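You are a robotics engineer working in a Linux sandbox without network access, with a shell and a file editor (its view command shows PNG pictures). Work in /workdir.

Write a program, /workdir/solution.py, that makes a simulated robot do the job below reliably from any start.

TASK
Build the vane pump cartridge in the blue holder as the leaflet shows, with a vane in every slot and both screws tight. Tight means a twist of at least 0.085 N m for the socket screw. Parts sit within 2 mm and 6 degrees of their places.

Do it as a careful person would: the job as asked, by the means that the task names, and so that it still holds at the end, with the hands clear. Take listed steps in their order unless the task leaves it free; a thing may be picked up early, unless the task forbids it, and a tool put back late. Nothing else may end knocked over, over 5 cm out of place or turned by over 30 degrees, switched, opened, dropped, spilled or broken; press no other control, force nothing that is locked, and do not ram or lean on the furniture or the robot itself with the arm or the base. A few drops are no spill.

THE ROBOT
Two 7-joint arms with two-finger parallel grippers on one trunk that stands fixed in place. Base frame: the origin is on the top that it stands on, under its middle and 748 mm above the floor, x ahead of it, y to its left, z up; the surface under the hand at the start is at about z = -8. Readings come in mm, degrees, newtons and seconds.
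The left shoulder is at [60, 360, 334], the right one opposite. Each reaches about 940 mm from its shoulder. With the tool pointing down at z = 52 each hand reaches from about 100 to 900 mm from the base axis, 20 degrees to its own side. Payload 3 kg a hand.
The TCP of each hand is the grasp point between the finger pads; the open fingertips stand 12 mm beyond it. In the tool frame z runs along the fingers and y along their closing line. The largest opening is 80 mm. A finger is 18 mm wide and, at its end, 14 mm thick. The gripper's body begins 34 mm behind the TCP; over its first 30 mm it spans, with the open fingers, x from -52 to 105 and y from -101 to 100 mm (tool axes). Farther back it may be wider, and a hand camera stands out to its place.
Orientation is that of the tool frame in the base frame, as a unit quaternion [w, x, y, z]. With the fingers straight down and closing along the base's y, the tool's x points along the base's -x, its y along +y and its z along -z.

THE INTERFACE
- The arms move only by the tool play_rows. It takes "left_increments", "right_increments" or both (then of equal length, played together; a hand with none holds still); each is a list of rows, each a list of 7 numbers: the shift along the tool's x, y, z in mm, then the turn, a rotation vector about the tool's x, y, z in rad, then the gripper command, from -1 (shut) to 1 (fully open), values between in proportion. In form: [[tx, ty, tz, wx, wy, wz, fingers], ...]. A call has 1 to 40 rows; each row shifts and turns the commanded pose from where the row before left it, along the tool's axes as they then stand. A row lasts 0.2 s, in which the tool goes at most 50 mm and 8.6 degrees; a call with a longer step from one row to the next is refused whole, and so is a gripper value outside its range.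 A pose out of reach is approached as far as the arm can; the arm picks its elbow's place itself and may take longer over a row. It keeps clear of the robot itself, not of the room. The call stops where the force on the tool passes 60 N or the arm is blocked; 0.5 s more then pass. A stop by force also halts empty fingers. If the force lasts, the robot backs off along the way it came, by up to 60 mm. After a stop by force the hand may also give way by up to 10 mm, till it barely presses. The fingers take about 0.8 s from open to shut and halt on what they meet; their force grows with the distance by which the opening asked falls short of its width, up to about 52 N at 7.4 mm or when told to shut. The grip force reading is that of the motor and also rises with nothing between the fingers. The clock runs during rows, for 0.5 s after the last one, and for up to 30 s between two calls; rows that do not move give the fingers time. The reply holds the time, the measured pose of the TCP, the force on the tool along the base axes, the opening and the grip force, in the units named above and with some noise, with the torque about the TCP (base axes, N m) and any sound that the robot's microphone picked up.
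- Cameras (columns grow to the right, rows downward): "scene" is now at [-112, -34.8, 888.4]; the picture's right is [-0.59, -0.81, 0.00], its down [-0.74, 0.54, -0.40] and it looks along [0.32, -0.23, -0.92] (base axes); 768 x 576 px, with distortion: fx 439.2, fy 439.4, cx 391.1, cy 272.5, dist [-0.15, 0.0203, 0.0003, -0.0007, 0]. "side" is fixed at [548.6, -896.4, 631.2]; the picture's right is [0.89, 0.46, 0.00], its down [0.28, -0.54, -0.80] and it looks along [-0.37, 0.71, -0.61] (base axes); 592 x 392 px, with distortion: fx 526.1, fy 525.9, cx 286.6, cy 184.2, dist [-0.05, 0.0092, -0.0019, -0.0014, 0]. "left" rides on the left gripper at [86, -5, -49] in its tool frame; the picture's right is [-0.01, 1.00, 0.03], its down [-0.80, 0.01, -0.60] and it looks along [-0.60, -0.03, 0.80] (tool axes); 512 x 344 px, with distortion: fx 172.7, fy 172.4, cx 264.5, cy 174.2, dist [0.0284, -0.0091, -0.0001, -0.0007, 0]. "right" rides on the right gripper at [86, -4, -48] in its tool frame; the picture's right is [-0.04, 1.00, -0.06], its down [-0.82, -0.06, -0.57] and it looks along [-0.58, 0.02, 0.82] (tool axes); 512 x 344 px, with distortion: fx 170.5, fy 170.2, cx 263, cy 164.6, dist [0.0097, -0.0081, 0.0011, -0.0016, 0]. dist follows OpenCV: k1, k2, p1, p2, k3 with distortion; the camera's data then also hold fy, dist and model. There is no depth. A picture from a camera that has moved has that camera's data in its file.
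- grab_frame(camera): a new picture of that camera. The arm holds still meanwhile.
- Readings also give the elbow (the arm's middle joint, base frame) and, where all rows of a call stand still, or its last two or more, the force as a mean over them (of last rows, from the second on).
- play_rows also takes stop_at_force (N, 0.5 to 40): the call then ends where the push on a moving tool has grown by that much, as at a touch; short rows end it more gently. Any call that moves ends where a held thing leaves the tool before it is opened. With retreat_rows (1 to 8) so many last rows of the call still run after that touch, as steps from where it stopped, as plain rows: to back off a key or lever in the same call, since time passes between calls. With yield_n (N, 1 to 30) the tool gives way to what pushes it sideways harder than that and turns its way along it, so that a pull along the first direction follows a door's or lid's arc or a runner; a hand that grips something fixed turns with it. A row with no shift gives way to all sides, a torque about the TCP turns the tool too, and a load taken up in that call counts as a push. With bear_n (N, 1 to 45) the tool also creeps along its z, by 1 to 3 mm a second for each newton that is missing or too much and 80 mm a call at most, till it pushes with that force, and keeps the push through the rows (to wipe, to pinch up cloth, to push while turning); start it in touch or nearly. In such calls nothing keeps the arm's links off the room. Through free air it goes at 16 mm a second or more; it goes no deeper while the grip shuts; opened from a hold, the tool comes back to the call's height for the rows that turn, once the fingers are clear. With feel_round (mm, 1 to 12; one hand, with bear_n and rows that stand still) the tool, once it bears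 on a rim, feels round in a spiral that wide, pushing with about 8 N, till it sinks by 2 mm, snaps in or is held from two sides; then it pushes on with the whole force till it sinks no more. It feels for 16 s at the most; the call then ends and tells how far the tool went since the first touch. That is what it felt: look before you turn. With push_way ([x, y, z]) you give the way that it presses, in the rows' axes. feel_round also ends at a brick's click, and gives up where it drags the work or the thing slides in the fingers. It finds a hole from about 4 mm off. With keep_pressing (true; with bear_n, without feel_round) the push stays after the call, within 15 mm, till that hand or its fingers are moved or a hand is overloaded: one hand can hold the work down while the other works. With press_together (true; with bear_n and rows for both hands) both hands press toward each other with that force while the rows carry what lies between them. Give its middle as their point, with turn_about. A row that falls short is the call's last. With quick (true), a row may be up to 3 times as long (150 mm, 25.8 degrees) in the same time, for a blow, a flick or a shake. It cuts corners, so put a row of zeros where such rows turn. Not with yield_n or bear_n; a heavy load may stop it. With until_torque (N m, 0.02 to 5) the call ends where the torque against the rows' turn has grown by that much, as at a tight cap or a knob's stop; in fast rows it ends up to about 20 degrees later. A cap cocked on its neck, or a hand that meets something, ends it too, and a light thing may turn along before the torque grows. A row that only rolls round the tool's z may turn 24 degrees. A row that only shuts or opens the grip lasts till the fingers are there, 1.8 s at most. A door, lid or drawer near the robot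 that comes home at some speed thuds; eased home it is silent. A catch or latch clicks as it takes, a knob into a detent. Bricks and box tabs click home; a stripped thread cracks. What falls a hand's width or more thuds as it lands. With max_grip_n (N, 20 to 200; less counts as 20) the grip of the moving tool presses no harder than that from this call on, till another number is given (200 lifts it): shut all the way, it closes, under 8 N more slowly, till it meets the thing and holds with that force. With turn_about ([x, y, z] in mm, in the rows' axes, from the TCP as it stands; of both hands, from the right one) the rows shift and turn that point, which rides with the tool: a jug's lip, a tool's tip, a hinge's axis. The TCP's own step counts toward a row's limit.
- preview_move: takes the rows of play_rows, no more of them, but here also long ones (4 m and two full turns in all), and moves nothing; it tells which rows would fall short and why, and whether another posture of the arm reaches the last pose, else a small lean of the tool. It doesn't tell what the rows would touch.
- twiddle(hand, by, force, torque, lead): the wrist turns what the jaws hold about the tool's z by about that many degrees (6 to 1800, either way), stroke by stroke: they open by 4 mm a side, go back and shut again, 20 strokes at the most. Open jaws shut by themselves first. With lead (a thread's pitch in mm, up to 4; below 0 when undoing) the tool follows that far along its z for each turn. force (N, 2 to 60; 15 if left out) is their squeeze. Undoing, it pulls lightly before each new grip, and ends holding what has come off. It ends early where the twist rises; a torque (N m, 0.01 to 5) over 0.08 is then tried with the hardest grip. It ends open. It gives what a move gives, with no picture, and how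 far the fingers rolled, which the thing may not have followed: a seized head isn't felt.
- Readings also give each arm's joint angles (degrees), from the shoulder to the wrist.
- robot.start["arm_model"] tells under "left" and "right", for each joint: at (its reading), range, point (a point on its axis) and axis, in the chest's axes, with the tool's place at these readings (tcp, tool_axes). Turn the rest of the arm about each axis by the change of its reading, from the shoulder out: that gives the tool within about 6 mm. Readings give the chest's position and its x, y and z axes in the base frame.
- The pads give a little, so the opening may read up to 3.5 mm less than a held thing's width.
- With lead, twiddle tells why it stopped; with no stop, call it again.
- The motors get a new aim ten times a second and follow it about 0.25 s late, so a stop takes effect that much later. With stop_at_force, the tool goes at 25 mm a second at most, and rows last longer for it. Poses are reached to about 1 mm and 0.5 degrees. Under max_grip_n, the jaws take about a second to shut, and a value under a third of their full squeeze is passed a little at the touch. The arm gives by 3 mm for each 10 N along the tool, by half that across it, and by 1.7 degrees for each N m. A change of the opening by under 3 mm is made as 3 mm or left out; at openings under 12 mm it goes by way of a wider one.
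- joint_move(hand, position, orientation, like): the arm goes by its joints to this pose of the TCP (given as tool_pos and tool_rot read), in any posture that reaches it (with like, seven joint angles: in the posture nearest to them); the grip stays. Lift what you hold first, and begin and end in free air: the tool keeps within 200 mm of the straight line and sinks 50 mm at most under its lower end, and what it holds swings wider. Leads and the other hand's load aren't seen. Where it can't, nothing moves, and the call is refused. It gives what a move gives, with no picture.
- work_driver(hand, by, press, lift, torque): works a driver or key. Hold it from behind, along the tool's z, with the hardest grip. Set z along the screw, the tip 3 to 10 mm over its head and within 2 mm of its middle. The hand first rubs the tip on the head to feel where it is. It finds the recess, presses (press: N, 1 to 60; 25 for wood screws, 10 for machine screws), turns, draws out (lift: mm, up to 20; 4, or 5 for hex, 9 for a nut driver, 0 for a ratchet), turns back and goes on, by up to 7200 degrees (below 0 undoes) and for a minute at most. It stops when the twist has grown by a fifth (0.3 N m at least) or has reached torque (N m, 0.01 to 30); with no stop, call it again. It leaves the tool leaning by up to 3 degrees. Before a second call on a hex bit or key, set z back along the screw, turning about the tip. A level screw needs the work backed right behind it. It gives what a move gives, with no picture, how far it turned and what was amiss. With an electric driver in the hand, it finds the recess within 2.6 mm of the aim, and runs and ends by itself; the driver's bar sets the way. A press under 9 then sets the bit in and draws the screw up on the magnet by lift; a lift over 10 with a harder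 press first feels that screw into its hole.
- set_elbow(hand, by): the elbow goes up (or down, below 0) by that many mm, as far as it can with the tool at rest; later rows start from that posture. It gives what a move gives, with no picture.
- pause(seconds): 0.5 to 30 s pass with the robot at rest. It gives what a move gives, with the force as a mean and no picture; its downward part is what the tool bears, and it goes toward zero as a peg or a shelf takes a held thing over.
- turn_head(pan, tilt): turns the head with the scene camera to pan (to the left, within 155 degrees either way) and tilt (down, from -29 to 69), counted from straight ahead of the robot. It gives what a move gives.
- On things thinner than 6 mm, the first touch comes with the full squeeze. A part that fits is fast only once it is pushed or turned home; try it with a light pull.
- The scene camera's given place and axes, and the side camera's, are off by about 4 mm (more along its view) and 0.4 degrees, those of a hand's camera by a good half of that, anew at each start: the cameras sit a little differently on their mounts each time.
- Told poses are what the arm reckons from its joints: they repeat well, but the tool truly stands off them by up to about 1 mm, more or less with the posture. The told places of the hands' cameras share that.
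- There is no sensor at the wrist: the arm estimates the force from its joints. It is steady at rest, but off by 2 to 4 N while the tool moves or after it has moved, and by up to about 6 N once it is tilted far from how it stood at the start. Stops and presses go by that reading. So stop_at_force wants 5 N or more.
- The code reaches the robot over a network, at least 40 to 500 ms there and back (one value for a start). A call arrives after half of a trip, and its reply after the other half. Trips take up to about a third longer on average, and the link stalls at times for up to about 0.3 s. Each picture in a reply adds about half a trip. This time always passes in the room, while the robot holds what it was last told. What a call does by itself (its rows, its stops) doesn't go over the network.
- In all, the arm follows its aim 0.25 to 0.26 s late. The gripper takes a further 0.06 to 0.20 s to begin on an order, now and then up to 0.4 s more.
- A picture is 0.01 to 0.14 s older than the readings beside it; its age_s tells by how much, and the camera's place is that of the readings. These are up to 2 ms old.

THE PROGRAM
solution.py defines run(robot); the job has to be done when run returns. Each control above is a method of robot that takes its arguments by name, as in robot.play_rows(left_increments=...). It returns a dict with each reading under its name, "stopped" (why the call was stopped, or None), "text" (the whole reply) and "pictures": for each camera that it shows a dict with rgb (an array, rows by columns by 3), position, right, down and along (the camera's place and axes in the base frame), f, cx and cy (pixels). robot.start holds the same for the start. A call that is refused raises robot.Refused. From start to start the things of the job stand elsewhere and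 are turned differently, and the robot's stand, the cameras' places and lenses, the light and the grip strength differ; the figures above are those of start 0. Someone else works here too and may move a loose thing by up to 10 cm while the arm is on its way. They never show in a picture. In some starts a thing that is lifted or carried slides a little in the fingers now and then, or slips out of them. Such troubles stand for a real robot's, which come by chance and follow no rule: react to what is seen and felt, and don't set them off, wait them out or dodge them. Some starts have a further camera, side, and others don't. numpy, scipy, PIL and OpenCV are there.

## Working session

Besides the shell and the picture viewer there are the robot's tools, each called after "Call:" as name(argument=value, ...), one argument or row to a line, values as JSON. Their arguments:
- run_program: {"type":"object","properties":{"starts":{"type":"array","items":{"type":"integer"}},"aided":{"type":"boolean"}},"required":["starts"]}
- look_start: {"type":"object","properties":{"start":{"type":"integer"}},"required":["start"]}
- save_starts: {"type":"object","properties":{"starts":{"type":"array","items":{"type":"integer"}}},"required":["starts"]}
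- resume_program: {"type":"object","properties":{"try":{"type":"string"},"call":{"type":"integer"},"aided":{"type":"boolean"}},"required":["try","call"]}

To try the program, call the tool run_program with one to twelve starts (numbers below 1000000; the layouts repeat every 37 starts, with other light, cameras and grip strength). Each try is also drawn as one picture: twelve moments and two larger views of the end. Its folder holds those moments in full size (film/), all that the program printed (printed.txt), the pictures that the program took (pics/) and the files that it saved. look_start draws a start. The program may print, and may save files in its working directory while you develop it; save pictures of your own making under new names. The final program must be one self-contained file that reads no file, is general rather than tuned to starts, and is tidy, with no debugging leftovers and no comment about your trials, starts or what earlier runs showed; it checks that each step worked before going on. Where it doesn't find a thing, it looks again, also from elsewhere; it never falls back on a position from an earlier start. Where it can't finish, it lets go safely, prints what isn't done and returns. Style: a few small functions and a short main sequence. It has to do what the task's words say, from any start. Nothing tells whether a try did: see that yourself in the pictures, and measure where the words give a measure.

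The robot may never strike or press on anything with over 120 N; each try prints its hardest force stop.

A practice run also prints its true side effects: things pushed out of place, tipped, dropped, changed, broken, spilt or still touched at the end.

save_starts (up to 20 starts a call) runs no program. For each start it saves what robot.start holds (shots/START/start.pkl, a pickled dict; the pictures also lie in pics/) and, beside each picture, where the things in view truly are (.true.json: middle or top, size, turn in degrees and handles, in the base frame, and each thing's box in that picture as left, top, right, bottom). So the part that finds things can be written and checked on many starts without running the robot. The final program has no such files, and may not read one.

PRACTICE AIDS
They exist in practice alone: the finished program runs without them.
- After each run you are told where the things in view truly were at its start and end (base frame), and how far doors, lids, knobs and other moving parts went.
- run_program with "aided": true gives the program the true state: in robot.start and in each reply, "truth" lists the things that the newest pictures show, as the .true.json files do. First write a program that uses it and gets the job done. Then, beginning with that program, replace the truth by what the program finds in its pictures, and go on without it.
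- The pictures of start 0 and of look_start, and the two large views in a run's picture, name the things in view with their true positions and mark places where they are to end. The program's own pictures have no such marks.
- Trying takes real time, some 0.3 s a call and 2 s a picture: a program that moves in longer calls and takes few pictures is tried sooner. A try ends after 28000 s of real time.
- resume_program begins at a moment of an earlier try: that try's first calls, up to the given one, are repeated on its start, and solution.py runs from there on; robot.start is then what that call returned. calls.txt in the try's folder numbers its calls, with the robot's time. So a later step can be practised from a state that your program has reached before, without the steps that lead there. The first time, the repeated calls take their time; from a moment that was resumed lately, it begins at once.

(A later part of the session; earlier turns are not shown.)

```bash
cd /workdir && cat src/d_find.py; cat dev/tail.py; cat dev/x1.py; cat dev/mk.sh dev/st.sh dev/o.sh dev/lg.sh dev/sum.sh
```

```text
# ---------------------------------------------------------------- finding things

SURE = {"holder": 0.33, "vane block": 0.52, "pin block": 0.52, "port plate": 0.52, "pressure plate": 0.52,
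        "cam ring": 0.42, "rotor": 0.42}  # the score from which a thing counts as found in an overview


def overviews(bench):
    """Pictures of the table from ever more places: first by the head, then by the right hand."""
    for arm in (bench.left, bench.right):
        bench.put_away(arm)
    for pan in (0, -35, 35):
        bench.robot.turn_head(pan=pan, tilt=69)
        view = View(bench.robot.grab_frame(camera="scene")["pictures"]["scene"])
        view.camera[:3, 3] += bench.scene_error
        yield view
    if len(bench.leaflet):
        bench.engage(bench.right, False)
        for azimuth, roll in ((-90, 35), (-20, 35), (58, -20), (62, 65)):
            bench.travel(bench.right, bench.right.at(azimuth, 350, 340, roll))
            yield bench.right.look()


def survey(bench, names, thorough=False):
    """Finds roughly where the named things stand on the table. Looks on till it is sure of them all."""
    things, scores = bench.things, dict.fromkeys(names, 0.0)

    def allowed(grid):
        x, y, _ = np.moveaxis(carry(inverse(bench.leaflet_foot), grid), -1, 0)
        free = (y < 0) | (abs(x) > 210 + y / 4)
        if name.endswith("block"):
            free &= length(grid - things["holder"].pose[:3, 3], axis=-1) < 420
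        for other in ON_TABLE:
            if other != name and scores.get(other, 1) > SURE[other] and not things[other].lost_at:
                outside = abs(carry(inverse(things[other].pose), grid)) > abs(SHAPES[other]).max(0) + 5
                free &= outside[..., :2].any(-1)
        return free

    for view in overviews(bench):
        if not len(bench.leaflet):
            bench.leaflet_foot, bench.leaflet = find_leaflet(view, bench.table)
        for name in names * bool(len(bench.leaflet)):
            score, pose = sweep([view], name, frame(250, -60, bench.table), 460, 2, allowed=allowed)
            if score > scores[name] and (scores[name] < SURE[name] or thorough):
                scores[name] = score
                things.setdefault(name, Thing(name, pose)).seat = right_way_round([view], name, pose)
        print('survey', {name[:5]: (round(float(scores[name]), 2), *numbers(things[name].seat)[[0, 1, 3]].astype(int).tolist()) for name in names if name in things})  # DEV
        if all(scores[name] > SURE[name] for name in names) and not thorough:
            return
    if not all(scores.values()):
        raise Trouble("the things on the table were not found")


def stock(things):
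    """Adds the parts that stand in the two blocks."""
    vanes = Target(things["vane block"], turns([frame(x, y, 5, 90) for x, y in VANE_SEATS], 180), (34, 9, 0))
    pins = Target(things["pin block"], turns([frame(x, 0, 5, 90) for x in PIN_SEATS.values()], 30), (40, 22, 0))
    for i, seat in enumerate(vanes.seats[::2]):
        things[f"vane {i + 1}"] = Thing("vane", seat, vanes)
    for name, seat in zip(PIN_SEATS, pins.seats[::12]):
        things[name] = Thing(name.split()[0], seat, pins)


def find_everything(bench):
    bench.right.park()
    bench.left.park()
    if bench.right.twisted():
        bench.engage(bench.right, False)
    survey(bench, ON_TABLE)
    stock(bench.things)
    for arm in (bench.left, bench.right):
        calibrate(bench, arm)


def locate(view, name, guess, half=25, free=(0, 1, 3)):
    """Finds a thing closely, near a guess."""
    score, pose = sweep([view], name, guess, half, 1.0, 14 if name.endswith("block") else 180)
    pose, support = fit([view], EDGES[name], pose, free, (5, 3, 2, 1.5))
    print(' locate', name, round(score, 2), round(support, 2), 'moved', numbers(inverse(guess) @ pose)[:4])  # DEV
    if support < 0.4:
        raise Missing(f"the {name} is not where it was")
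    return pose if name.endswith("block") else right_way_round([view], name, pose)


def refresh(view, thing):
    """Corrects the pose of a thing that is known closely. Gives its support."""
    pose, support = fit([view], EDGES[thing.kind], thing.pose, reaches=(4, 2, 1.5))
    print(' mark', thing.kind, round(support, 2), numbers(inverse(thing.pose) @ pose)[[0, 1, 3]])  # DEV
    if support > 0.35:
        thing.seat = inverse(thing.parent.pose) @ pose if thing.parent else pose
    return support


def which_plate(view, pose):
    """Tells the two plates apart by the height of the bore's rim."""
    flat, hubbed = (match_edges(view, view.camera, outline(circle(7), DARK, z), pose, 1.5)[3].mean() for z in (13, 25))
    print(' bore', round(flat, 2), round(hubbed, 2))  # DEV
    return "port plate" if flat > hubbed else "pressure plate"


def calibrate(bench, arm):
    """Finds how a hand's camera truly sits, and the table's height, from pictures of the pads and the holder."""
    holder, points = bench.things["holder"], bench.obstacles()
    centre = holder.pose[:3, 3].copy()
    choices = [(flipped, [frame(*centre, yaw) @ frame(x, 0, z) for x, z in ((45, 160), (20, 86), (65, 86))])
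               for yaw in range(0, 360, 15) for flipped in {False, arm is bench.right}]
    flipped, poses = min(choices, key=lambda choice: 3 * choice[0] + bench.strain(arm, *choice, hand_boxes(0, 80), points))
    bench.engage(arm, flipped)
    views = []
    for pose, arm.opening in zip(poses, (0, 40, 80)):
        bench.travel(arm, pose)
        arm.set_fingers(arm.opening)
        views.append(arm.look())
    guess = sweep(views[:1], "holder", holder.pose, 35, 2.5, 14)[1]

    def sights(values):
        return [(view, view.camera @ frame(*values[4:]), *sight) for view in views for sight in
                ((EDGES["holder"], guess @ frame(*values[:4])), (pad_edges(view.width), view.hand @ PAD_FACE))]

    values, support = adjust(sights, [0.01] * 7 + [2] * 3, (14, 10, 6, 3, 1.5))
    arm.correction, views[2].camera = frame(*values[4:]), views[2].camera @ frame(*values[4:])
    holder.seat = right_way_round(views[2:], "holder", guess @ frame(*values[:4]))
    print('calib', arm.name, flipped, numbers(holder.seat)[:4], values[4:], round(support, 2))  # DEV
    if support < 0.4:
        raise Trouble(f"the {arm.name} camera does not see the holder clearly")
    shift = holder.seat[:3, 3] - centre
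    bench.table = holder.seat[2, 3]
    bench.scene_error += shift
    bench.leaflet += shift
    for thing in bench.things.values():
        if not thing.parent and thing is not holder:
            thing.seat = frame(*shift) @ thing.seat


# ---------------------------------------------------------------- finding a fallen part

Find = namedtuple("Find", "rating kind parent seat")


def look_round(bench, centre, height):
    """Pictures of a place from up to four sides. Corrects the poses of the known things in them."""
    def room(pose):
        eye = pose @ arm.mount
        return min([110] + [distance(eye, other @ arm.mount) for other in chosen]) - 0.7 * length(eye[:2, 3] - centre)

    points, boxes = bench.obstacles(), hand_boxes(80, 80)
    stands = [frame(*centre, bench.table, yaw) @ frame(x, y, height + z) for yaw in range(0, 360, 30)
              for x, y, z in ((30, 0, 0), (5, 0, 0), (5, 0, 60), (-50, 0, 0), (10, 70, 0), (10, -70, 0))]
    choices = [(arm, flipped, change, [pose for pose in stands if bench.strain(arm, flipped, [pose], boxes, points) < 3])
               for arm, flipped, change in bench.postures()]
    arm, flipped, _, stands = max(choices, key=lambda choice: len(choice[3]) - 8 * choice[2])
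    bench.engage(arm, flipped)
    arm.opening, chosen, views = 80, [], []
    for _ in stands[:4]:
        chosen.append(max(stands, key=room))
    for pose in sorted(chosen, key=lambda pose: arm.bearing(pose, flipped)[3]):
        with suppress(OutOfReach):
            bench.travel(arm, pose)
            views.append(arm.look())
    for thing in bench.things.values():
        if views and not thing.parent and not thing.lost_at and length(thing.seat[:2, 3] - centre) < 280:
            score, pose = sweep(views, thing.kind, thing.seat, 25, 1.5, 180 if thing.kind in HANDLING else 14)
            if score > 0.35:
                thing.seat = fit(views, EDGES[thing.kind], pose)[0]
    return views


def blank_known(bench, views, level, rise):
    """Blanks out the robot, the leaflet and whatever else is known to rise so far above a level."""
    tops = [thing.points[thing.points[:, 2] > level + rise] for thing in bench.things.values() if not thing.lost_at]
    tops += [points[points[:, 2] < top] for points in (MAST, *bench.bases) for top in (58, 120)]
    bodies = [np.vstack([top, top * [1, 1, 0] + [0, 0, level]]) for top in tops]
    bodies.append(bench.leaflet[bench.leaflet[:, 2] < 110])
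    finger = np.array([corner for box in hand_boxes(80, 80)[:2] for corner in product(*box.reshape(2, 3).T)])
    for view in views:
        view.blank_out([*bodies, carry(view.hand, finger), carry(view.hand, finger * [1, -1, 1])])


def spot(bench, views, kinds, centre, half):
    """The likely places of a fallen part, on the table and on top of other things, the best first."""
    def allowed(grid):
        fresh = np.all([length(grid[..., :2] - hit[:2, 3], axis=-1) > 20 for hit in hits], axis=0)
        return fresh & (level == bench.table or tops.query(grid[..., :2], distance_upper_bound=21)[0] < 20)

    points, finds = bench.obstacles(), []
    for level in bench.table + np.array([0, 13, 27, 51, 62]):
        tops = spatial.KDTree(points[abs(points[:, 2] - level) < 5.5, :2])
        for kind in kinds:
            blank_known(bench, views, level, max(6, np.median(EDGES[kind][:, 5]) + 2))
            hits = []
            for _ in range(2):
                score, pose = sweep(views, kind, frame(*centre, level), half, 1.25, allowed=allowed)
                if score < 0.15:
                    break
                hits.append(pose)
                pose = fit(views, EDGES[kind], pose, range(5 if kind.startswith("lying") else 6), (6, 4, 2, 1.5))[0]
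                rating = score + evidence(views, EDGES[kind], pose) - 2 * (1 - pose[2, 2]) ** 2
                finds.append(Find(rating, kind, None, right_way_round(views, kind, pose)))
    finds.sort(key=lambda find: -find.rating)
    print(' spot', *[(round(float(f.rating), 2), f.kind, *(numbers(f.seat) - [0, 0, bench.table, 0, 0, 0]).round().astype(int).tolist()) for f in finds[:3]])  # DEV
    return finds


def search(bench, thing):
    """Looks for a fallen part in ever wider rounds, and more closely at each likely place. Gives the best find."""
    def trust(find):
        return find.rating - 0.15 * sum(distance(seat_pose(find, find.seat), miss) < 25 for miss in thing.misses)

    part = FALLS[thing.kind].part if thing.kind in FALLS else thing.kind
    kinds = [kind for kind in EDGES if kind == part or kind in FALLS and FALLS[kind].part == part]
    finds = [Find(1.1 - length(seat_pose(thing.store, seat)[:2, 3] - thing.lost_at) / 100, part, thing.store.parent, seat)
             for seat in (free_seats(bench, thing, thing.store) if thing.store else [])]
    checked = []
    for centre in np.vstack([[0, 0], polar(200, np.arange(0, 360, 60))]) + thing.lost_at:
        views = look_round(bench, centre, 115)
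        hints = sorted(spot(bench, views, kinds, centre, 180), key=trust)[::-1] if len(views) > 1 else []
        for hint in hints[:4]:
            place = hint.seat[:2, 3]
            if trust(hint) > 0.7 and all(length(place - other) > 20 for other in checked):
                checked.append(place)
                closer = look_round(bench, place, 85) if length(place - centre) > 35 or trust(hint) < 1.3 else []
                finds += spot(bench, closer if len(closer) > 2 else closer + views, kinds, place, 25)
                if max(map(trust, finds), default=0) > 1.15:
                    break
        if max(map(trust, finds), default=0) > 1:
            break
    if max(map(trust, finds), default=0) < 0.8:
        raise Trouble(f"the {part} has fallen and is not found")
    return max(finds, key=trust)


def find_fallen(bench, thing):
    """Finds where and how a fallen part lies. It is no longer lost if it stands on the table or in a seat."""
    _, thing.kind, thing.parent, found = search(bench, thing)
    level = found[2, 2] > np.cos(np.radians(9))
    heights = carry(found, SHAPES[thing.kind])[:, 2]
    foot = heights.mean() - SHAPES[thing.kind][:, 2].mean() if level else heights.min()
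    on_table = not thing.parent and foot < bench.table + 4
    middle = carry(found, [0, 0, SHAPES[thing.kind][:, 2].max() / 2])
    thing.seat = frame(*middle[:2], bench.table if on_table else foot, numbers(found)[3])
    thing.lean = frame() if level else inverse(thing.seat) @ found
    thing.square = level and (thing.kind in FALLS or on_table or bool(thing.parent))
    if thing.square and thing.kind not in FALLS:
        thing.lost_at = None
    fallen(bench, thing)  # DEV


# ================= dev only
import pickle, time, sys, traceback
np.set_printoptions(suppress=True, precision=1, linewidth=200)
_run = run
T0 = time.time(); LIMIT = 6000; FUSE = []; DROPS = {}; RNG = np.random.default_rng(0)
_grasp = Arm.grasp
def _grasp2(self, thing, *a):
    _grasp(self, thing, *a)
    FUSE.clear()
    name = next(k for k, t in _B[0].things.items() if t is thing)
    if name in DROPS and not any(f.name == 'slide_block' for f in traceback.extract_stack()): FUSE.append(DROPS.pop(name))
Arm.grasp = _grasp2
class _R:
    def __init__(s, r):
        s._r = r; s.start = r.start; s.Refused = r.Refused; s.n = 0; s.log = open('log.txt', 'w'); s.truth = None
    def __getattr__(s, k):
        f = getattr(s._r, k)
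        def g(**a):
            s.n += 1
            if time.time() - T0 > LIMIT: raise SystemError('dev time limit')
            key = next((x for x in a if x.endswith('increments')), None); drop = False
            if k == 'play_rows' and FUSE and _B and getattr(_B[0], key.split('_')[0]).load:
                if len(a) > 1: FUSE.clear()
                elif FUSE[0] < len(a[key]):
                    w = getattr(_B[0], key.split('_')[0]).width; i = FUSE.pop(); drop = True
                    a[key] = [row[:6] + [min(1, (w + 14) / 40 - 1) if j >= i else row[6]] for j, row in enumerate((a[key] + [[0] * 7] * 3)[:i + 3])]
                else: FUSE[0] -= len(a[key])
            r = f(**a)
            if drop: r['stopped'] = 'the held thing left the tool (forced)'
            h = 'left' if 'left_increments' in a or a.get('hand') == 'left' else 'right'
            o = {x: (len(y) if x.endswith('increments') else y) for x, y in a.items()}
            extra = {x: y for x, y in r.items() if not x.startswith(('left_', 'right_', 'chest', 'head', 'pictures', 'text', 'clock', 'truth', 'left joints', 'right joints')) and y is not None}
            print(s.n, r.get('clock'), k, o, *[r.get(h + x, '') for x in ('_tool_pos', '_force', '_width', '_joint angles')], extra, r['text'][:300] if k == 'preview_move' else '', file=s.log, flush=True)
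            if 'feel_round' in a or k in ('work_driver', 'twiddle'): print('  #%d' % s.n, k, (r['stopped'] or '')[-110:][:60], r.get('turned'))
            if r.get('heard'): print('  #%d HEARD' % s.n, r['heard'])
            if r.get('truth'): s.truth = r['truth']
            s.last = r
            return r
        return g
_look = Arm.look
def _look2(self):
    v = _look(self)
    r = self.robot
    pickle.dump(dict(r.last, camera=v.camera, hand=self.pose, width=self.width, things={k: t.pose for k, t in _B[0].things.items()}), open('v%04d.pkl' % r.n, 'wb'))
    print('#%d' % r.n, end='')
    return v
Arm.look = _look2
_B = []
_init = Bench.__init__
def _init2(self, robot):
    if STATE:
        self.robot = robot
        for n in ('left', 'right'):
            a = Arm.__new__(Arm); a.robot = robot; a.name = n; setattr(self, n, a)
    else:
        _init(self, robot)
    _B.append(self)
Bench.__init__ = _init2
def run(robot):
    t = time.process_time()
    r = _R(robot)
    try:
        _run(r)
    except Exception:
        print("EXC", " < ".join(f.name + ":%d" % f.lineno for f in traceback.extract_tb(sys.exc_info()[2])[::-1]), repr(sys.exc_info()[1]))
    print('calls', r.n, 'cpu', round(time.process_time() - t))

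STATE = None
def mark_state(b, thing):
    r = b.robot
    names = {id(t): k for k, t in [*b.things.items(), ('left', b.left), ('right', b.right)]}
    arms = {a.name: {k: names.get(id(v)) if k == 'load' else v for k, v in vars(a).items() if k != 'robot'} for a in (b.left, b.right)}
    pickle.dump(dict(arms=arms, bench={k: v for k, v in vars(b).items() if k not in ('robot', 'left', 'right', 'things', 'dead_ends')},
                     things={k: dict({x: y for x, y in vars(t).items() if x != 'store'}, parent=names.get(id(t.parent))) for k, t in b.things.items()}), open('s%04d.pkl' % r.n, 'wb'))
    if r.truth and thing:
        c = thing.pose[:3, 3]; key = thing.kind.split()[0]
        t = min([t for t in r.truth if key in t['name']] or [None], key=lambda t: t and length(t['centre'][:2] - c[:2]))
        if t: print(' TRUE', r.n, np.array(t['centre'][:2]) - c[:2], round(t['foot_top_z'][0] - c[2], 1), t['tilt'])
def restore(b):
    if not STATE: return False
    d = pickle.loads(STATE)
    vars(b).update(d['bench'], dead_ends=[])
    b.things = {k: Thing(t['kind'], t['seat']) for k, t in d['things'].items()}
    stock(b.things)
    for a in (b.left, b.right): vars(a).update(d['arms'][a.name]); a.load = b.things.get(a.load)
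    for k, t in d['things'].items(): vars(b.things[k]).update(t, parent=dict(b.things, left=b.left, right=b.right).get(t['parent']))
    for t in b.things.values():
        if vars(t).pop('fallen', 0): t.lose()
    b.bases = [ARM_BASE + a.shoulder * [1, 1, 0] for a in (b.left, b.right)]
    b.robot.n = STATE_N
    return True
_print = print
_out = open('out.txt', 'w')
def print(*a, **k):
    _print(*a, **{'file': _out, 'flush': True, **k})
def in_hand(b, thing):
    r = b.robot
    if r.truth:
        c = carry(thing.pose, [0, 0, SHAPES[thing.kind][:, 2].max() / 2]); key = thing.kind.split()[0]
        t = min([t for t in r.truth if key in t['name']] or [None], key=lambda t: t and length(t['centre'] - c))
        if t: print(' INHAND', (np.array(t['centre']) - c) @ thing.parent.pose[:3, :3], t['tilt'])
def fallen(b, thing):
    r = b.robot
    c = carry(thing.pose, [0, 0, thing.shape[:, 2].max() / 2]); key = (FALLS[thing.kind].part if thing.kind in FALLS else thing.kind).split()[0]
    t = min([t for t in r.truth or [] if key in t['name']] or [None], key=lambda t: t and length(t['centre'] - c))
    print('FALLEN', thing.kind, r.n, (numbers(thing.pose)[:4] - [0, 0, b.table, 0]).round(), 'sq' if thing.square else numbers(thing.lean)[4:].round(), *(('err', (t['centre'] - c).round(), t['tilt']) if t else ()))
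LIMIT = 2400
def _run(robot):
    b = Bench(robot); rng = np.random.default_rng(int(abs(robot.start['left_tool_pos'][0]) * 10))
    if not restore(b): find_everything(b); mark_state(b, None)
    T = b.things
    def put(name, parent, seats, *heights):
        try: persist(b, install, T[name], Target(T[parent], seats, heights))
        except Trouble as e:
            print('GIVEUP', name)
            if T[name].held or not T[name].store: raise
    slots = turns([frame(*polar(14.2, angle), 0, angle) for angle in SLOT_ANGLES], 180)
    tg = Target(T['holder'], [raised(s, 26) for s in slots], (48, 24, 21))
    names = sorted((f'vane {i}' for i in range(1, 9)), key=lambda k: T[k].parent is T['vane block'] and Planner(b, T[k]).transfer(T[k].pose, tg).cost)[:3]
    for k in [*names, 'dowel 2', 'cam ring', 'pressure plate', 'screw 1', 'key']:
        if not T[k].lost_at and not T[k].held: DROPS[k] = int(rng.integers(6, 13))
    put("port plate", "holder", [frame(z=12)], 60, 44, 11, 0)
    for name in ("dowel 1", "dowel 2"):
        put(name, "port plate", turns([frame(*hole) for hole in DOWEL_HOLES], 15), 62, 14, 12)
    put("rotor", "holder", turns([frame(z=26)], 90), 48, 30, 0)
    put("cam ring", "port plate", turns([frame(z=14)], 180), 48, 32, 0)
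    for k in names: put(k, 'rotor', slots, 48, 24, 21)
    put("pressure plate", "cam ring", turns([frame(z=24)], 180), 24, 8, 0)
    put("screw 1", "pressure plate", turns([frame(*hole, -33) for hole in SCREW_HOLES], 15), 75, 45, 11)
    def wave(b):
        t = Target(T['screw 1'], turns([frame(z=51)], 15), (26, 13)); arm = take(b, T['key'], t)
        b.travel(arm, raised(T['screw 1'].pose @ best_seat(b, T['key'], t) @ inverse(T['key'].seat), 26)); arm.look(); in_hand(b, T['key'])
    persist(b, wave)
    put("key", "pin block", [frame(PIN_SEATS["key"], 0, 5, 90)], 40, 22, 0)
#!/bin/bash
cd /workdir; cat src/[a-z]_*.py > solution.py; [ "$1" = final ] || cat dev/tail.py $1 >> solution.py; python3 -c "import ast;ast.parse(open('solution.py').read())"; wc -l solution.py
#!/bin/bash
# st.sh RUN N : embed saved state for resuming
cd /workdir; python3 -c "
import glob
f=glob.glob('runs/$1*/s%04d.pkl'%$2)[0]
open('solution.py','a').write('\nSTATE=%r\nSTATE_N=$2\n'%open(f,'rb').read())"
#!/bin/bash
# o.sh RUN fromline toline [regex] [width]
grep -n -E "${4:-.}" /workdir/runs/$1/out.txt | awk -F: -v a=$2 -v b=$3 '$1>=a && $1<=b' | sed -E "s/ +/ /g;s/([0-9]\.[0-9][0-9])[0-9]+/\1/g;s/\. / /g;s/\.\]/]/g;s/\[ /[/g;s/[',]//g" | cut -c1-${5:-130}
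#!/bin/bash
# lg.sh RUNDIR from to : short call log
awk -v a=$2 -v b=$3 '$1>=a && $1<=b' /workdir/runs/$1*/log.txt | sed -E "s/play_rows //;s/_increments//;s/'//g;s/stopped: stopped in row [0-9]+ \([a-z]+ hand\): //;s/the force on the tool changed by as much.*/FORCE/;s/stop_at_force/saf/;s/; the commanded.*//;s/ +/ /g;s/\{every row.*/ok/" | { [ "$4" = j ] && cat || sed -E 's/\[([-0-9.]+, ){6}[-0-9.]+\] //'; } | cut -c1-${5:-210}
#!/bin/bash
for d in /workdir/runs/$1*; do echo "== ${d##*/} $(tail -1 $d/out.txt)"; grep -E "${2:-trouble|EXC|FALLEN|HEARD|not done|roomy \[[^]]*[1-9]}" $d/out.txt | sed -E 's/ +/ /g;s/([0-9]\.[0-9])[0-9]+/\1/g;s/trouble: //' | cut -c1-${3:-160} | uniq -c | sed -E 's/^ *1 //;s/^ *([0-9]+) /\1x /' | head -${4:-14}; done
```

```bash
cd /workdir && cat src/a_vision.py
```

```text
"""Builds the vane pump cartridge in the blue holder.

Units are mm, degrees and newtons. A pose is a 4x4 matrix in the base frame. A thing's frame lies in the middle of
its foot. A hand's frame lies in its TCP, with z up the wrist and x away from its camera.
"""
from collections import namedtuple
from contextlib import suppress
from itertools import islice, product

import cv2
import numpy as np
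from scipy import fft, ndimage, optimize, spatial
from scipy.spatial.transform import Rotation


class Trouble(Exception):
    """A step did not work."""


class OutOfReach(Trouble):
    """An arm does not get to a pose."""


class Missing(Trouble):
    """A thing is not where it was last seen."""


class Slipped(Trouble):
    """A part has fallen out of the fingers."""


# ---------------------------------------------------------------- poses

def frame(x=0.0, y=0.0, z=0.0, yaw=0.0, pitch=0.0, roll=0.0):
    pose = np.eye(4)
    pose[:3, :3] = Rotation.from_euler("ZYX", [yaw, pitch, roll], degrees=True).as_matrix()
    pose[:3, 3] = x, y, z
    return pose


def numbers(pose):
    """The six arguments of frame() that give this pose."""
    return np.r_[pose[:3, 3], Rotation.from_matrix(pose[:3, :3]).as_euler("ZYX", degrees=True)]


def carry(pose, points):
    return np.asarray(points, float) @ pose[:3, :3].T + pose[:3, 3]


def raised(pose, height):
    return frame(z=height) @ pose


def at_height(pose, z):
    return raised(pose, z - pose[2, 3])


def upright(pose):
    return frame(*numbers(pose)[:4])


def distance(pose, other):
    return length((pose - other)[:3, 3])


def wrap(angle, period=360.0):
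    return (angle + period / 2) % period - period / 2


def polar(radius, angle):
    return np.stack([radius * np.cos(np.radians(angle)), radius * np.sin(np.radians(angle))], -1)


def unit(vectors):
    return vectors / np.linalg.norm(vectors, axis=-1, keepdims=True)


inverse, length = np.linalg.inv, np.linalg.norm


# ---------------------------------------------------------------- how the things look

# An outline's inside differs from its outside in a picture layer (0 brightness, 1 red minus blue), with a sign.
LIGHT, DARK, EITHER, WARM, BLUE = (0, 1), (0, -1), (0, 0), (1, 1), (1, -1)


def outline(corners, look, top, foot=None, spacing=2.0):
    """Edge points along a line that has the inside on its left. With a foot, they are the silhouette of a wall.

    Columns: x, y, outward normal (2), foot, top, layer, sign.
    """
    rows = []
    for a, b in zip(np.array(corners[:-1], float), np.array(corners[1:], float)):
        count = max(1, round(length(b - a) / spacing))
        dx, dy = unit(b - a)
        rows += [[*(a + (b - a) * (i + 1) / (count + 1)), dy, -dx, foot or top, top, *look] for i in range(count)]
    return np.array(rows)


def circle(radius, centre=(0, 0)):
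    return polar(radius, np.linspace(0, 360, 11 + int(2 * radius))) + centre


def oblong(width, depth, centre=(0, 0)):
    return np.array([[-1, -1], [1, -1], [1, 1], [-1, 1], [-1, -1]]) * [width / 2, depth / 2] + centre


def turned(corners, angle):
    return np.array(corners) @ frame(yaw=angle)[:2, :2].T


SCREW_HOLES, DOWEL_HOLES = polar(24.7, np.array([0, 180])), polar(25.35, np.array([43, 223]))
SLOT_ANGLES = 22.5 + 45 * np.arange(8)
VANE_SEATS = [(x, y) for y in (-18, 18) for x in (-54, -18, 18, 54)]
PIN_SEATS = {"dowel 1": -72, "dowel 2": -38, "screw 1": -4, "screw 2": 30, "key": 76}


def bolt_holes(z):
    return [outline(circle(radius, centre), DARK, z)
            for radius, centres in ((3.15, SCREW_HOLES), (2.65, DOWEL_HOLES)) for centre in centres]


def ports(z):
    sweep = np.linspace(-19, 19, 6)
    return [outline(polar(radius, middle + way * sweep), DARK, z)
            for middle in (45, 135, 225, 315) for radius, way in ((17.15, 1), (13.85, -1))]


EDGES = {name: np.vstack(parts) for name, parts in {
    "holder": [outline(oblong(123.9, 95.8), BLUE, 10.8, spacing=3), outline(circle(31.6), DARK, 16.4)[::2],
               outline(circle(37.55), LIGHT, 16.4)[::2]],
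    "vane block": [outline(oblong(140, 66), LIGHT, 14, spacing=3),
                   *[outline(oblong(4, 10.8, seat), DARK, 27, 14, 3) for seat in VANE_SEATS]],
    "pin block": [outline(oblong(186, 50), LIGHT, 27, spacing=3),
                  *[outline(circle(3.1, (x, 0)), DARK, 27)[::2] for x in PIN_SEATS.values()]],
    "port plate": [outline(circle(30), WARM, 13.3, 1.5), outline(circle(7), DARK, 13), *bolt_holes(13), *ports(13)],
    "pressure plate": [outline(circle(30), WARM, 11.2, 1.5), outline(circle(7), DARK, 25), *bolt_holes(10.9),
                       *ports(11)],
    "cam ring": [outline(circle(30), EITHER, 23.2), outline(circle(21) * [0.929, 1.062], DARK, 23),
                 *bolt_holes(23.2)],
    "rotor": [outline(oblong(9.55, 9.55), DARK, 23),
              *[outline(turned([(18, 1.9), (8.3, 1.9), (8.3, -1.9), (18, -1.9)], a), DARK, 23.2) for a in SLOT_ANGLES],
              *[outline(polar(18.2, a + np.linspace(9, 36, 4)), EITHER, 23.2) for a in SLOT_ANGLES]],
    "flat vane": [outline(oblong(23.5, 10), DARK, 3.5, 1)],
    "vane on edge": [outline(oblong(23.5, 3), DARK, 10, 0.1, 1)],
    "lying dowel": [outline(oblong(44, 3.6), LIGHT, 4.5, 3.5, 1.5)],
    "lying screw": [outline([(19, 2.6), (-25.5, 2.6), (-25.5, -2.6), (19, -2.6)], DARK, 5, 3),
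                    outline([(19.5, -3), *oblong(6, 10, (22.5, 0))[:4], (19.5, 3)], DARK, 6.5, 3.5, 0.7)],
    "lying key": [outline([(25, 2.7), (-42, 2.7), (-42, -2.7), (25, -2.7)], DARK, 6, 4),
                  outline(oblong(17, 72, (33.5, 0)), WARM, 12, 5)],
}.items()}
EDGES |= {"upturned " + name: EDGES[name] * [1, -1, 1, -1, 1, 1, 1, 1] for name in ("port plate", "cam ring")}
EDGES["upturned pressure plate"] = EDGES["upturned port plate"] + [0, 0, 0, 0, 13, 12, 0, 0]
ON_TABLE = list(EDGES)[:7]  # what stands on the table at the start

# The turn after which the edges repeat, and a warm and a less warm spot that tell the two half turns apart.
PERIODS = dict.fromkeys(EDGES, 180) | {"rotor": 90, "lying screw": 360, "lying key": 360}
MARKS = {"holder": [(0, 29.4, 18), (0, -29.4, 18)], "port plate": [(0, -28.3, 13.5), (0, 28.3, 13.5)],
         "upturned port plate": [(0, 28.3, 13.5), (0, -28.3, 13.5)], "pin block": [(76, 0, 82), (-76, 0, 82)]}

PAD_FACE = frame(x=-11, yaw=-90, roll=90)  # the plane of the pads' sides that the hand camera sees


def pad_edges(width):
    """The outer and lower edges of both pads, in PAD_FACE."""
    inner, outer = width / 2, width / 2 + 8
    return np.vstack([outline([(-outer, 7), (-outer, -7.6), (-inner, -7.6)], DARK, 0, spacing=1),
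                      outline([(inner, -7.6), (outer, -7.6), (outer, 7)], DARK, 0, spacing=1)])


LEAFLET_UP = np.array([0, 0.335, 0.632])  # from the sheet's foot to its top, in sheet widths


# ---------------------------------------------------------------- vision

class View:
    """A picture with its camera. The camera's frame has x to the right, y down and z along the view."""

    def __init__(self, picture):
        self.camera = np.eye(4)
        self.camera[:3] = np.transpose([picture[key] for key in ("right", "down", "along", "position")])
        self.focal = np.array([picture["f"], picture.get("fy", picture["f"])])
        self.middle = np.array([picture["cx"], picture["cy"]])
        self.distortion = picture.get("dist", np.zeros(5))
        rgb = picture["rgb"].astype(np.float32)
        plain = np.ptp(rgb, axis=2) < 0.3 * rgb.max(2)
        rgb /= np.median(rgb[plain], axis=0)
        self.layers = np.array([rgb.mean(2), rgb[..., 0] - rgb[..., 2]])
        self.blank_out([])

    def project(self, points, camera=None):
        local = carry(inverse(self.camera if camera is None else camera), points)
        x, y = np.moveaxis(np.clip(local[..., :2] / np.maximum(local[..., 2:], 1), -5, 5), -1, 0)
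        k1, k2, p1, p2, k3 = self.distortion
        r2 = np.minimum(x * x + y * y, 3)
        gain = 1 + r2 * (k1 + r2 * (k2 + r2 * k3))
        bent = [x * gain + 2 * p1 * x * y + p2 * (r2 + 2 * x * x), y * gain + 2 * p2 * x * y + p1 * (r2 + 2 * y * y)]
        return np.stack(bent, -1) * self.focal + self.middle

    def blank_out(self, bodies):
        """From now on, ignores the picture's border and all that these convex bodies of points cover."""
        self.mask = np.pad(np.ones(np.subtract(self.layers[0].shape, 8), np.float32), 4)
        for body in filter(len, bodies):
            hull = cv2.convexHull(self.project(body).round().astype(np.int32))
            cv2.fillConvexPoly(self.mask, hull, 0)
            cv2.polylines(self.mask, [hull], True, 0, 4)

    def shows(self, pixels):
        return sample(self.mask, pixels) > 0.5


def sample(image, pixels):
    return ndimage.map_coordinates(image, [pixels[..., 1], pixels[..., 0]], order=1, mode="nearest")


def slope_fields(view, grid):
    """A picture's slopes on a level grid, for each layer and for edges of either sign, and where it shows the grid."""
    pixels, slopes = view.project(grid), []
    for layer in view.layers:
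        flat = sample(layer, pixels)
        slope = ndimage.gaussian_filter(flat, 0.9, (1, 0)) + 1j * ndimage.gaussian_filter(flat, 0.9, (0, 1))
        slopes.append(slope / (abs(slope) + 0.04))
    return view.shows(pixels) * np.array([*slopes, slopes[0] ** 2 / (abs(slopes[0]) + 1e-6), np.ones_like(flat)])


def sweep(views, name, guess, half, step, turn=180, allowed=None):
    """Tries every place within `half` and every turn within `turn` of a guess. Gives the best score and pose."""
    edges, centre, turn = EDGES[name], guess[:3, 3], min(turn, PERIODS[name] / 2)
    level = np.median(edges[:, 5])
    edges = edges[(edges[:, 4] < level + 7) & (edges[:, 5] > level - 7)]
    size = fft.next_fast_len(int(2 * (half + abs(edges[:, :2]).max()) / step))
    offsets = (np.arange(size) - size // 2) * step
    grid = np.stack(np.meshgrid(offsets, offsets, [level], indexing="ij"), -1)[:, :, 0] + centre
    fields = sum(slope_fields(view, grid) for view in views).astype(np.complex64)
    spectra = fft.fft2(fields[:3] / np.maximum(fields[3].real, 0.7 * len(views)))
    inside = (abs(grid - centre)[..., :2] <= half).all(-1) & (True if allowed is None else allowed(grid))
    kinds, signs = np.where(edges[:, 7] == 0, 2, edges[:, 6]).astype(int), edges[:, 7]
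    best = 0.0, guess
    for yaw in numbers(guess)[3] + np.arange(-turn, turn, np.degrees(1.3 * step / abs(edges[:, :2]).max())):
        cells = np.round(turned(edges[:, :2], yaw) / step).astype(int)
        normals = turned(edges[:, 2:4], yaw) @ [1, 1j]
        kernel = np.zeros_like(spectra)
        np.add.at(kernel, (kinds, *cells.T), np.where(signs == 0, normals ** 2, -signs * normals))
        scores = inside * fft.ifft2((spectra * fft.fft2(kernel).conj()).sum(0)).real / len(edges)
        if scores.max() > best[0]:
            best = scores.max(), frame(*grid.reshape(-1, 3)[scores.argmax(), :2], centre[2], yaw)
    return best


def right_way_round(views, name, pose):
    if name not in MARKS:
        return pose
    warm, other = sum(sample(ndimage.gaussian_filter(view.layers[1], 1), view.project(carry(pose, MARKS[name])))
                      for view in views)
    return pose if warm > other else pose @ frame(yaw=180)


def match_edges(view, camera, edges, pose, reach):
    """Looks across each edge point, `reach` pixels to each side. Gives points, normals, pixels found, weights."""
    eye = carry(inverse(pose), camera[:3, 3])
    facing = ((eye[:2] - edges[:, :2]) * edges[:, 2:4]).sum(1) > 0
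    points = np.c_[edges[:, :2], np.where(facing, edges[:, 4], edges[:, 5])]
    pixels = view.project(carry(pose, points), camera)
    along = unit(view.project(carry(pose, points + 0.1 * edges[:, [3, 2, 2]] * [-1, 1, 0]), camera) - pixels + 1e-9)
    normals = along[:, ::-1] * [-1, 1]
    steps = np.arange(-reach - 2, reach + 2.01, 0.125)
    across = pixels[:, None] + steps[:, None] * normals[:, None]
    profiles = [sum(sample(layer, across + shift * along[:, None]) for shift in (-0.8, 0, 0.8)) / 3
                for layer in view.layers]
    fall = -8 * ndimage.gaussian_filter1d(np.where(edges[:, 6:7], *profiles[::-1]), 4, order=1, mode="nearest")
    fall = np.where(edges[:, 7:] == 0, abs(fall), fall * edges[:, 7:])
    peaks = (fall == ndimage.maximum_filter1d(fall, 3)) * (abs(steps) <= reach) * np.maximum(fall, 0)
    best = (peaks * np.exp(-0.5 * (steps / reach) ** 2)).argmax(1)
    strength = peaks[np.arange(len(best)), best] * view.shows(pixels)
    return points, normals, pixels + steps[best, None] * normals, strength / (strength + 0.04)


def adjust(sights, stiffness, reaches):
    """Finds the values for which sights(values), a list of (view, camera, edges, pose), fits the pictures best.

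    Each value is drawn toward zero by its stiffness. Also gives the support: how well the edges in view were found,
    from 0 to 1, in the worse of the thing's two directions.
    """
    def misses(state):
        values, swell = state[:-6], state[-6:]  # blur lets each kind of outline swell by its own amount
        return np.concatenate([stiffness * values, swell] + [
            weights * (((view.project(carry(pose, points), camera) - found) * normals).sum(1)
                       + swell[(3 * edges[:, 6] + edges[:, 7] + 1).astype(int)])
            for (view, camera, edges, pose), (points, normals, found, weights) in zip(sights(values), matches)])

    best = np.zeros(len(stiffness) + 6)
    for reach in reaches:
        seen = sights(best[:-6])
        matches = [match_edges(*sight, reach) for sight in seen]
        best = optimize.least_squares(misses, best, loss="soft_l1", f_scale=reach / 8).x
    facing = np.vstack([edges[:, 2:4] ** 2 for _, _, edges, _ in seen])
    shown = np.concatenate([sight[0].shows(match[2]) for sight, match in zip(seen, matches)])
    found = np.concatenate([match[3] for match in matches])
    return best[:-6], min(found @ facing / np.maximum(shown @ facing, 0.3 * facing.sum(0)))


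def fit(views, edges, pose, free=(0, 1, 3), reaches=(4, 2, 1.5)):
    """Fits the `free` ones of a pose's six numbers to the pictures. Gives the pose and the edges' support."""
    def changed(values):
        return pose @ frame(*values @ np.eye(6)[list(free)])

    best, support = adjust(lambda values: [(view, view.camera, edges, changed(values)) for view in views],
                           [0.02] * len(free), reaches)
    return changed(best), support


def evidence(views, edges, pose):
    """How clearly the fainter half of a thing's edges is seen, each in its two best pictures, from 0 to 1."""
    strengths = np.sort([match_edges(view, view.camera, edges, pose, 1)[3] for view in views], axis=0)[-2:].mean(0)
    return np.sort(strengths)[:len(edges) // 2].mean()


def find_leaflet(view, table):
    """Matches the sheet's pattern of drawings. Gives the pose of the middle of its foot, and points all over it."""
    u, v = np.mgrid[-0.56:0.57:0.04, -0.06:1.1:0.055].reshape(2, -1)
    drawings = [(-0.36, 0.755, 1), (-0.243, 0.165, 1), (0.24, 0.15, 1), (-0.36, 0.43, 0.6),
                *product((-0.12, 0.12, 0.36), (0.43, 0.72), (0.55,))]
    ink = sum(dark * np.exp(-((u - a) ** 2 / 0.01 + (v - b) ** 2 / 0.012) ** 2) for a, b, dark in drawings)
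    pattern = np.where((abs(u) < 0.5) & (abs(v - 0.5) < 0.5), 1 - ink, 0.6)
    sheet = np.outer(u, [1, 0, 0]) + np.outer(v, LEAFLET_UP)
    image = ndimage.gaussian_filter(view.layers[0], 2.5)

    def mismatch(trials):
        x, y, yaw, width = trials[..., None]
        flat = x + 1j * y + width * (sheet[:, :2] @ [1, 1j]) * np.exp(1j * np.radians(yaw))
        seen = sample(image, view.project(np.stack([flat.real, flat.imag, table + width * sheet[:, 2]], -1)))
        return -unit(seen - seen.mean(-1, keepdims=True) + 1e-9) @ unit(pattern - pattern.mean())

    for seed in range(6):
        best = optimize.differential_evolution(mismatch, [(250, 750), (-400, 400), (-135, 0), (370, 460)],
                                               strategy="rand1bin", popsize=40, maxiter=150, tol=1e-3, seed=seed,
                                               polish=False, vectorized=True, updating="deferred")
        if best.fun < -0.65:
            foot = frame(*best.x[:2], table, best.x[2])
            return foot, carry(foot, best.x[3] * sheet[(abs(u) < 0.54) & (abs(v - 0.52) < 0.54)])
    return None, sheet[:0]
```

```bash
cd /workdir && ls runs | tail -12; dev/o.sh 040_start33 38 60; dev/lg.sh 040_start33 180 204 j 260
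```

```text
038_start4
038_start9
039_start1
039_start5
040_start0
040_start12
040_start17
040_start22
040_start26
040_start3
040_start33
040_start8
38:plan lying dowel inf False
39:plan lying dowel 9.9 (right False [-22.0 2.0 150.0 0.0])
40: held 3.7 [-0.1 -8.9 0.1 0.2]
41:#170#173#176#179 spot (1.58 lying dowel 224 77 0 16 1 0) (0.78 lying dowel 208 72 1 16 0 0) (0.66 lying dowel 106 -8 29 40 -4 0
42: spot (1.58 lying dowel 224 77 0 16 1 0) (0.77 lying dowel 208 72 1 16 0 0)
43:FALLEN lying dowel 179 [224 77 0 16] sq err [1 0 1] 90
44:plan lying dowel 5.0 (right False [-10.0 0.0 0.0 0.0])
45: held 3.4 [-0 0 0 -0.2]
46: meet [430 -150 170 120 -45 0] [416 -126 185 -150 0 45]
47:trouble: the fingers closed to 0.0 mm on the lying dowel
48:survey {vane : (0.33 290 -342 -34) pin b: (0.71 404 -166 -40) press: (0.51 286 -20 -80) cam r: (0.52 -62 -94 -50) rotor: (0.45 
49:survey {vane : (0.33 290 -342 -34) pin b: (0.71 404 -166 -40) press: (0.52 288 -16 -80) cam r: (0.52 -62 -94 -50) rotor: (0.45 
50:survey {vane : (0.47 290 -344 -36) pin b: (0.71 404 -166 -40) press: (0.53 286 -24 -80) cam r: (0.52 -62 -94 -50) rotor: (0.45 
51:#227survey {vane : (0.68 290 -338 -36) pin b: (0.71 404 -166 -40) press: (0.53 286 -24 -80) cam r: (0.52 -62 -94 -50) rotor: (0
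52:#237#240#243#246 spot (1.46 lying dowel 444 -400 1 46 -1 0) (0.82 lying dowel 352 -373 12 56 2 0) (0.79 lying dowel 340 -390 12
53: spot (1.48 lying dowel 444 -400 1 46 -1 0) (0.56 lying dowel 428 -417 0 45 -2 0)
54:FALLEN lying dowel 246 [444 -400 0 46] sq err [1 0 1] 90
55:plan lying dowel 1.9 (right False [-10.0 0.0 0.0 0.0])
56: held 3.4 [-0.2 0.1 0.5 -0.1]
57: meet [430 -150 170 120 -45 0] [416 -125 185 -150 -0 45]
58:trouble: the fingers closed to 0.0 mm on the lying dowel
59:survey {vane : (0.33 290 -342 -34) pin b: (0.72 404 -166 -40) press: (0.51 286 -20 -80) cam r: (0.53 -62 -94 -50) rotor: (0.45 
60:survey {vane : (0.33 290 -342 -34) pin b: (0.72 404 -166 -40) press: (0.51 286 -20 -80) cam r: (0.53 -62 -94 -50) rotor: (0.45 
180 None preview_move {right: 34} ok
181 304.4 {right: 33} [214.6, 73.5, 35.6] [1.8, 0.0, -1.5] 16.7 [85.1, 23.2, -11.5, 142.7, 18.2, 15.3, 40.7] {} 
182 305.6 {right: 3} [215.5, 74.4, 20.5] [0.6, -0.2, -0.9] 16.7 [84.5, 26.0, -10.7, 141.5, 18.8, 13.9, 40.9] {} 
183 307.3 {right: 4, saf: 10} [214.0, 74.7, 10.5] [0.6, -0.1, -0.7] 16.7 [82.9, 27.6, -8.8, 140.9, 20.0, 12.5, 39.8] {stopped: "stopped in row 4 (right hand): FORCE
184 308.8 {right: 3} [214.8, 73.9, 10.5] [0.1, -0.1, -0.1] 3.4 [82.8, 27.6, -8.8, 141.1, 20.0, 12.4, 39.8] {} 
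185 310.1 {right: 3} [214.5, 74.5, 38.8] [1.2, 0.0, -2.0] 3.4 [85.2, 22.7, -11.7, 142.6, 17.5, 15.8, 41.7] {} 
186 None preview_move {right: 20} ok
187 315.0 {right: 20} [430.0, -149.6, 171.0] [0.6, 2.7, -0.6] 3.4 [107.6, -46.6, -96.9, 146.6, -5.5, 41.8, -101.7] {} 
188 316.8 set_elbow {hand: right, by: 200} [429.8, -148.9, 171.5] [-0.2, 3.3, -0.7] 3.4 [124.7, -11.3, -109.2, 143.9, 42.2, 53.0, -136.3] {right hand out of reach, approached as far as the arm can: row 1} 
189 None preview_move {left: 35} ok
190 324.8 {left: 34} [384.1, -70.2, 247.7] [0.3, 0.0, 0.5] 79.9 [159.8, -7.0, -109.1, 153.0, -4.6, -19.7, -97.0] {} 
191 326.4 {left: 6} [392.1, -82.6, 231.8] [-1.2, -0.8, 1.3] 17.0 [163.5, -34.5, -96.3, 142.0, 58.1, -32.6, -166.1] {left hand out of reach, approached as far as the arm can: row 2 (row 2: joint 1, 6 at its end (1 is at the shoulder); short by 7.0 mm and 0.0 de
192 327.3 {left: 1} [392.4, -83.5, 231.1] [-0.7, -0.8, 1.0] 17.0 [163.8, -34.6, -96.7, 141.8, 57.9, -32.6, -166.0] {left hand out of reach, approached as far as the arm can: row 1 (row 1: joint 1, 6 at its end (1 is at the shoulder); short by 28.0 mm and 0.0 d
193 328.1 {left: 1} [393.4, -83.7, 230.3] [0.3, -0.2, 1.2] 17.0 [164.0, -34.7, -97.0, 141.7, 57.7, -32.6, -166.0] {left hand out of reach, approached as far as the arm can: row 1 (row 1: joint 1, 6 at its end (1 is at the shoulder); short by 27.0 mm and 0.0 de
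194 328.9 {left: 1} [393.8, -84.6, 229.2] [1.7, 0.9, 0.8] 17.0 [164.4, -34.9, -97.4, 141.6, 57.5, -32.7, -165.9] {left hand out of reach, approached as far as the arm can: row 1 (row 1: joint 1, 6 at its end (1 is at the shoulder); short by 26.0 mm and 0.0 deg
195 329.8 {left: 1} [395.1, -83.8, 229.3] [1.0, 1.0, 0.6] 17.0 [163.4, -36.0, -96.6, 141.4, 58.0, -32.6, -167.5] {left hand out of reach, approached as far as the arm can: row 1 (row 1: joint 1, 6 at its end (1 is at the shoulder); short by 25.0 mm and 0.0 deg
196 330.6 {left: 1} [395.6, -85.0, 227.7] [0.7, 0.5, 1.3] 17.0 [163.8, -36.4, -97.1, 141.2, 57.6, -32.7, -167.4] {left hand out of reach, approached as far as the arm can: row 1 (row 1: joint 1, 6 at its end (1 is at the shoulder); short by 25.0 mm and 0.0 deg
197 331.5 {left: 1} [395.7, -84.8, 227.7] [0.7, 0.5, 1.5] 17.0 [163.8, -36.3, -97.1, 141.2, 57.6, -32.7, -167.4] {left hand out of reach, approached as far as the arm can: row 1 (row 1: joint 1, 6 at its end (1 is at the shoulder); short by 24.0 mm and 0.0 deg
198 332.5 {left: 16, saf: 10} [398.0, -85.2, 226.1] [0.1, 0.1, 0.9] 17.0 [164.1, -36.6, -97.7, 141.0, 57.3, -32.6, -167.5] {left hand out of reach, approached as far as the arm can: row 2 (row 2: joint 1, 6 at its end (1 is at the shoulder); short by 6.0 mm an
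199 333.4 {left: 2} [398.1, -85.1, 224.8] [0.5, 0.0, 0.9] 17.0 [163.5, -37.0, -97.4, 141.1, 56.7, -32.0, -167.5] {left hand out of reach, approached as far as the arm can: row 1 (row 1: joint 1, 6 at its end (1 is at the shoulder); short by 23.0 mm and 0.0 deg
200 334.3 {left: 2} [398.5, -86.0, 224.8] [0.7, 0.6, 1.0] 17.0 [163.8, -36.9, -97.7, 140.9, 56.8, -31.9, -167.6] {left hand out of reach, approached as far as the arm can: row 1 (row 1: joint 1, 6 at its end (1 is at the shoulder); short by 22.0 mm and 0.0 deg
201 335.1 {left: 2} [398.7, -86.0, 223.7] [0.9, -0.1, 1.6] 17.0 [163.9, -37.2, -97.8, 141.0, 56.5, -32.1, -167.5] {left hand out of reach, approached as far as the arm can: row 1 (row 1: joint 1, 6 at its end (1 is at the shoulder); short by 22.0 mm and 0.0 de
202 336.0 {left: 2} [400.0, -86.2, 223.8] [0.5, -0.2, 1.3] 17.0 [163.9, -37.1, -98.0, 140.8, 56.5, -31.9, -167.6] {left hand out of reach, approached as far as the arm can: row 1 (row 1: joint 1, 6 at its end (1 is at the shoulder); short by 22.0 mm and 0.0 de
203 336.9 {left: 2} [400.2, -86.9, 223.0] [0.4, -0.9, 2.3] 17.0 [164.1, -38.5, -97.7, 140.3, 57.3, -32.9, -169.3] {left hand out of reach, approached as far as the arm can: row 1 (row 1: joint 1, 6 at its end (1 is at the shoulder); short by 22.0 mm and 0.0 de
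204 337.8 {left: 2} [400.5, -86.8, 223.0] [0.3, -0.5, 2.4] 17.0 [164.1, -38.5, -97.8, 140.3, 57.4, -32.9, -169.2] {left hand out of reach, approached as far as the arm can: row 1 (row 1: joint 1, 6 at its end (1 is at the shoulder); short by 21.0 mm and 0.0 de
```

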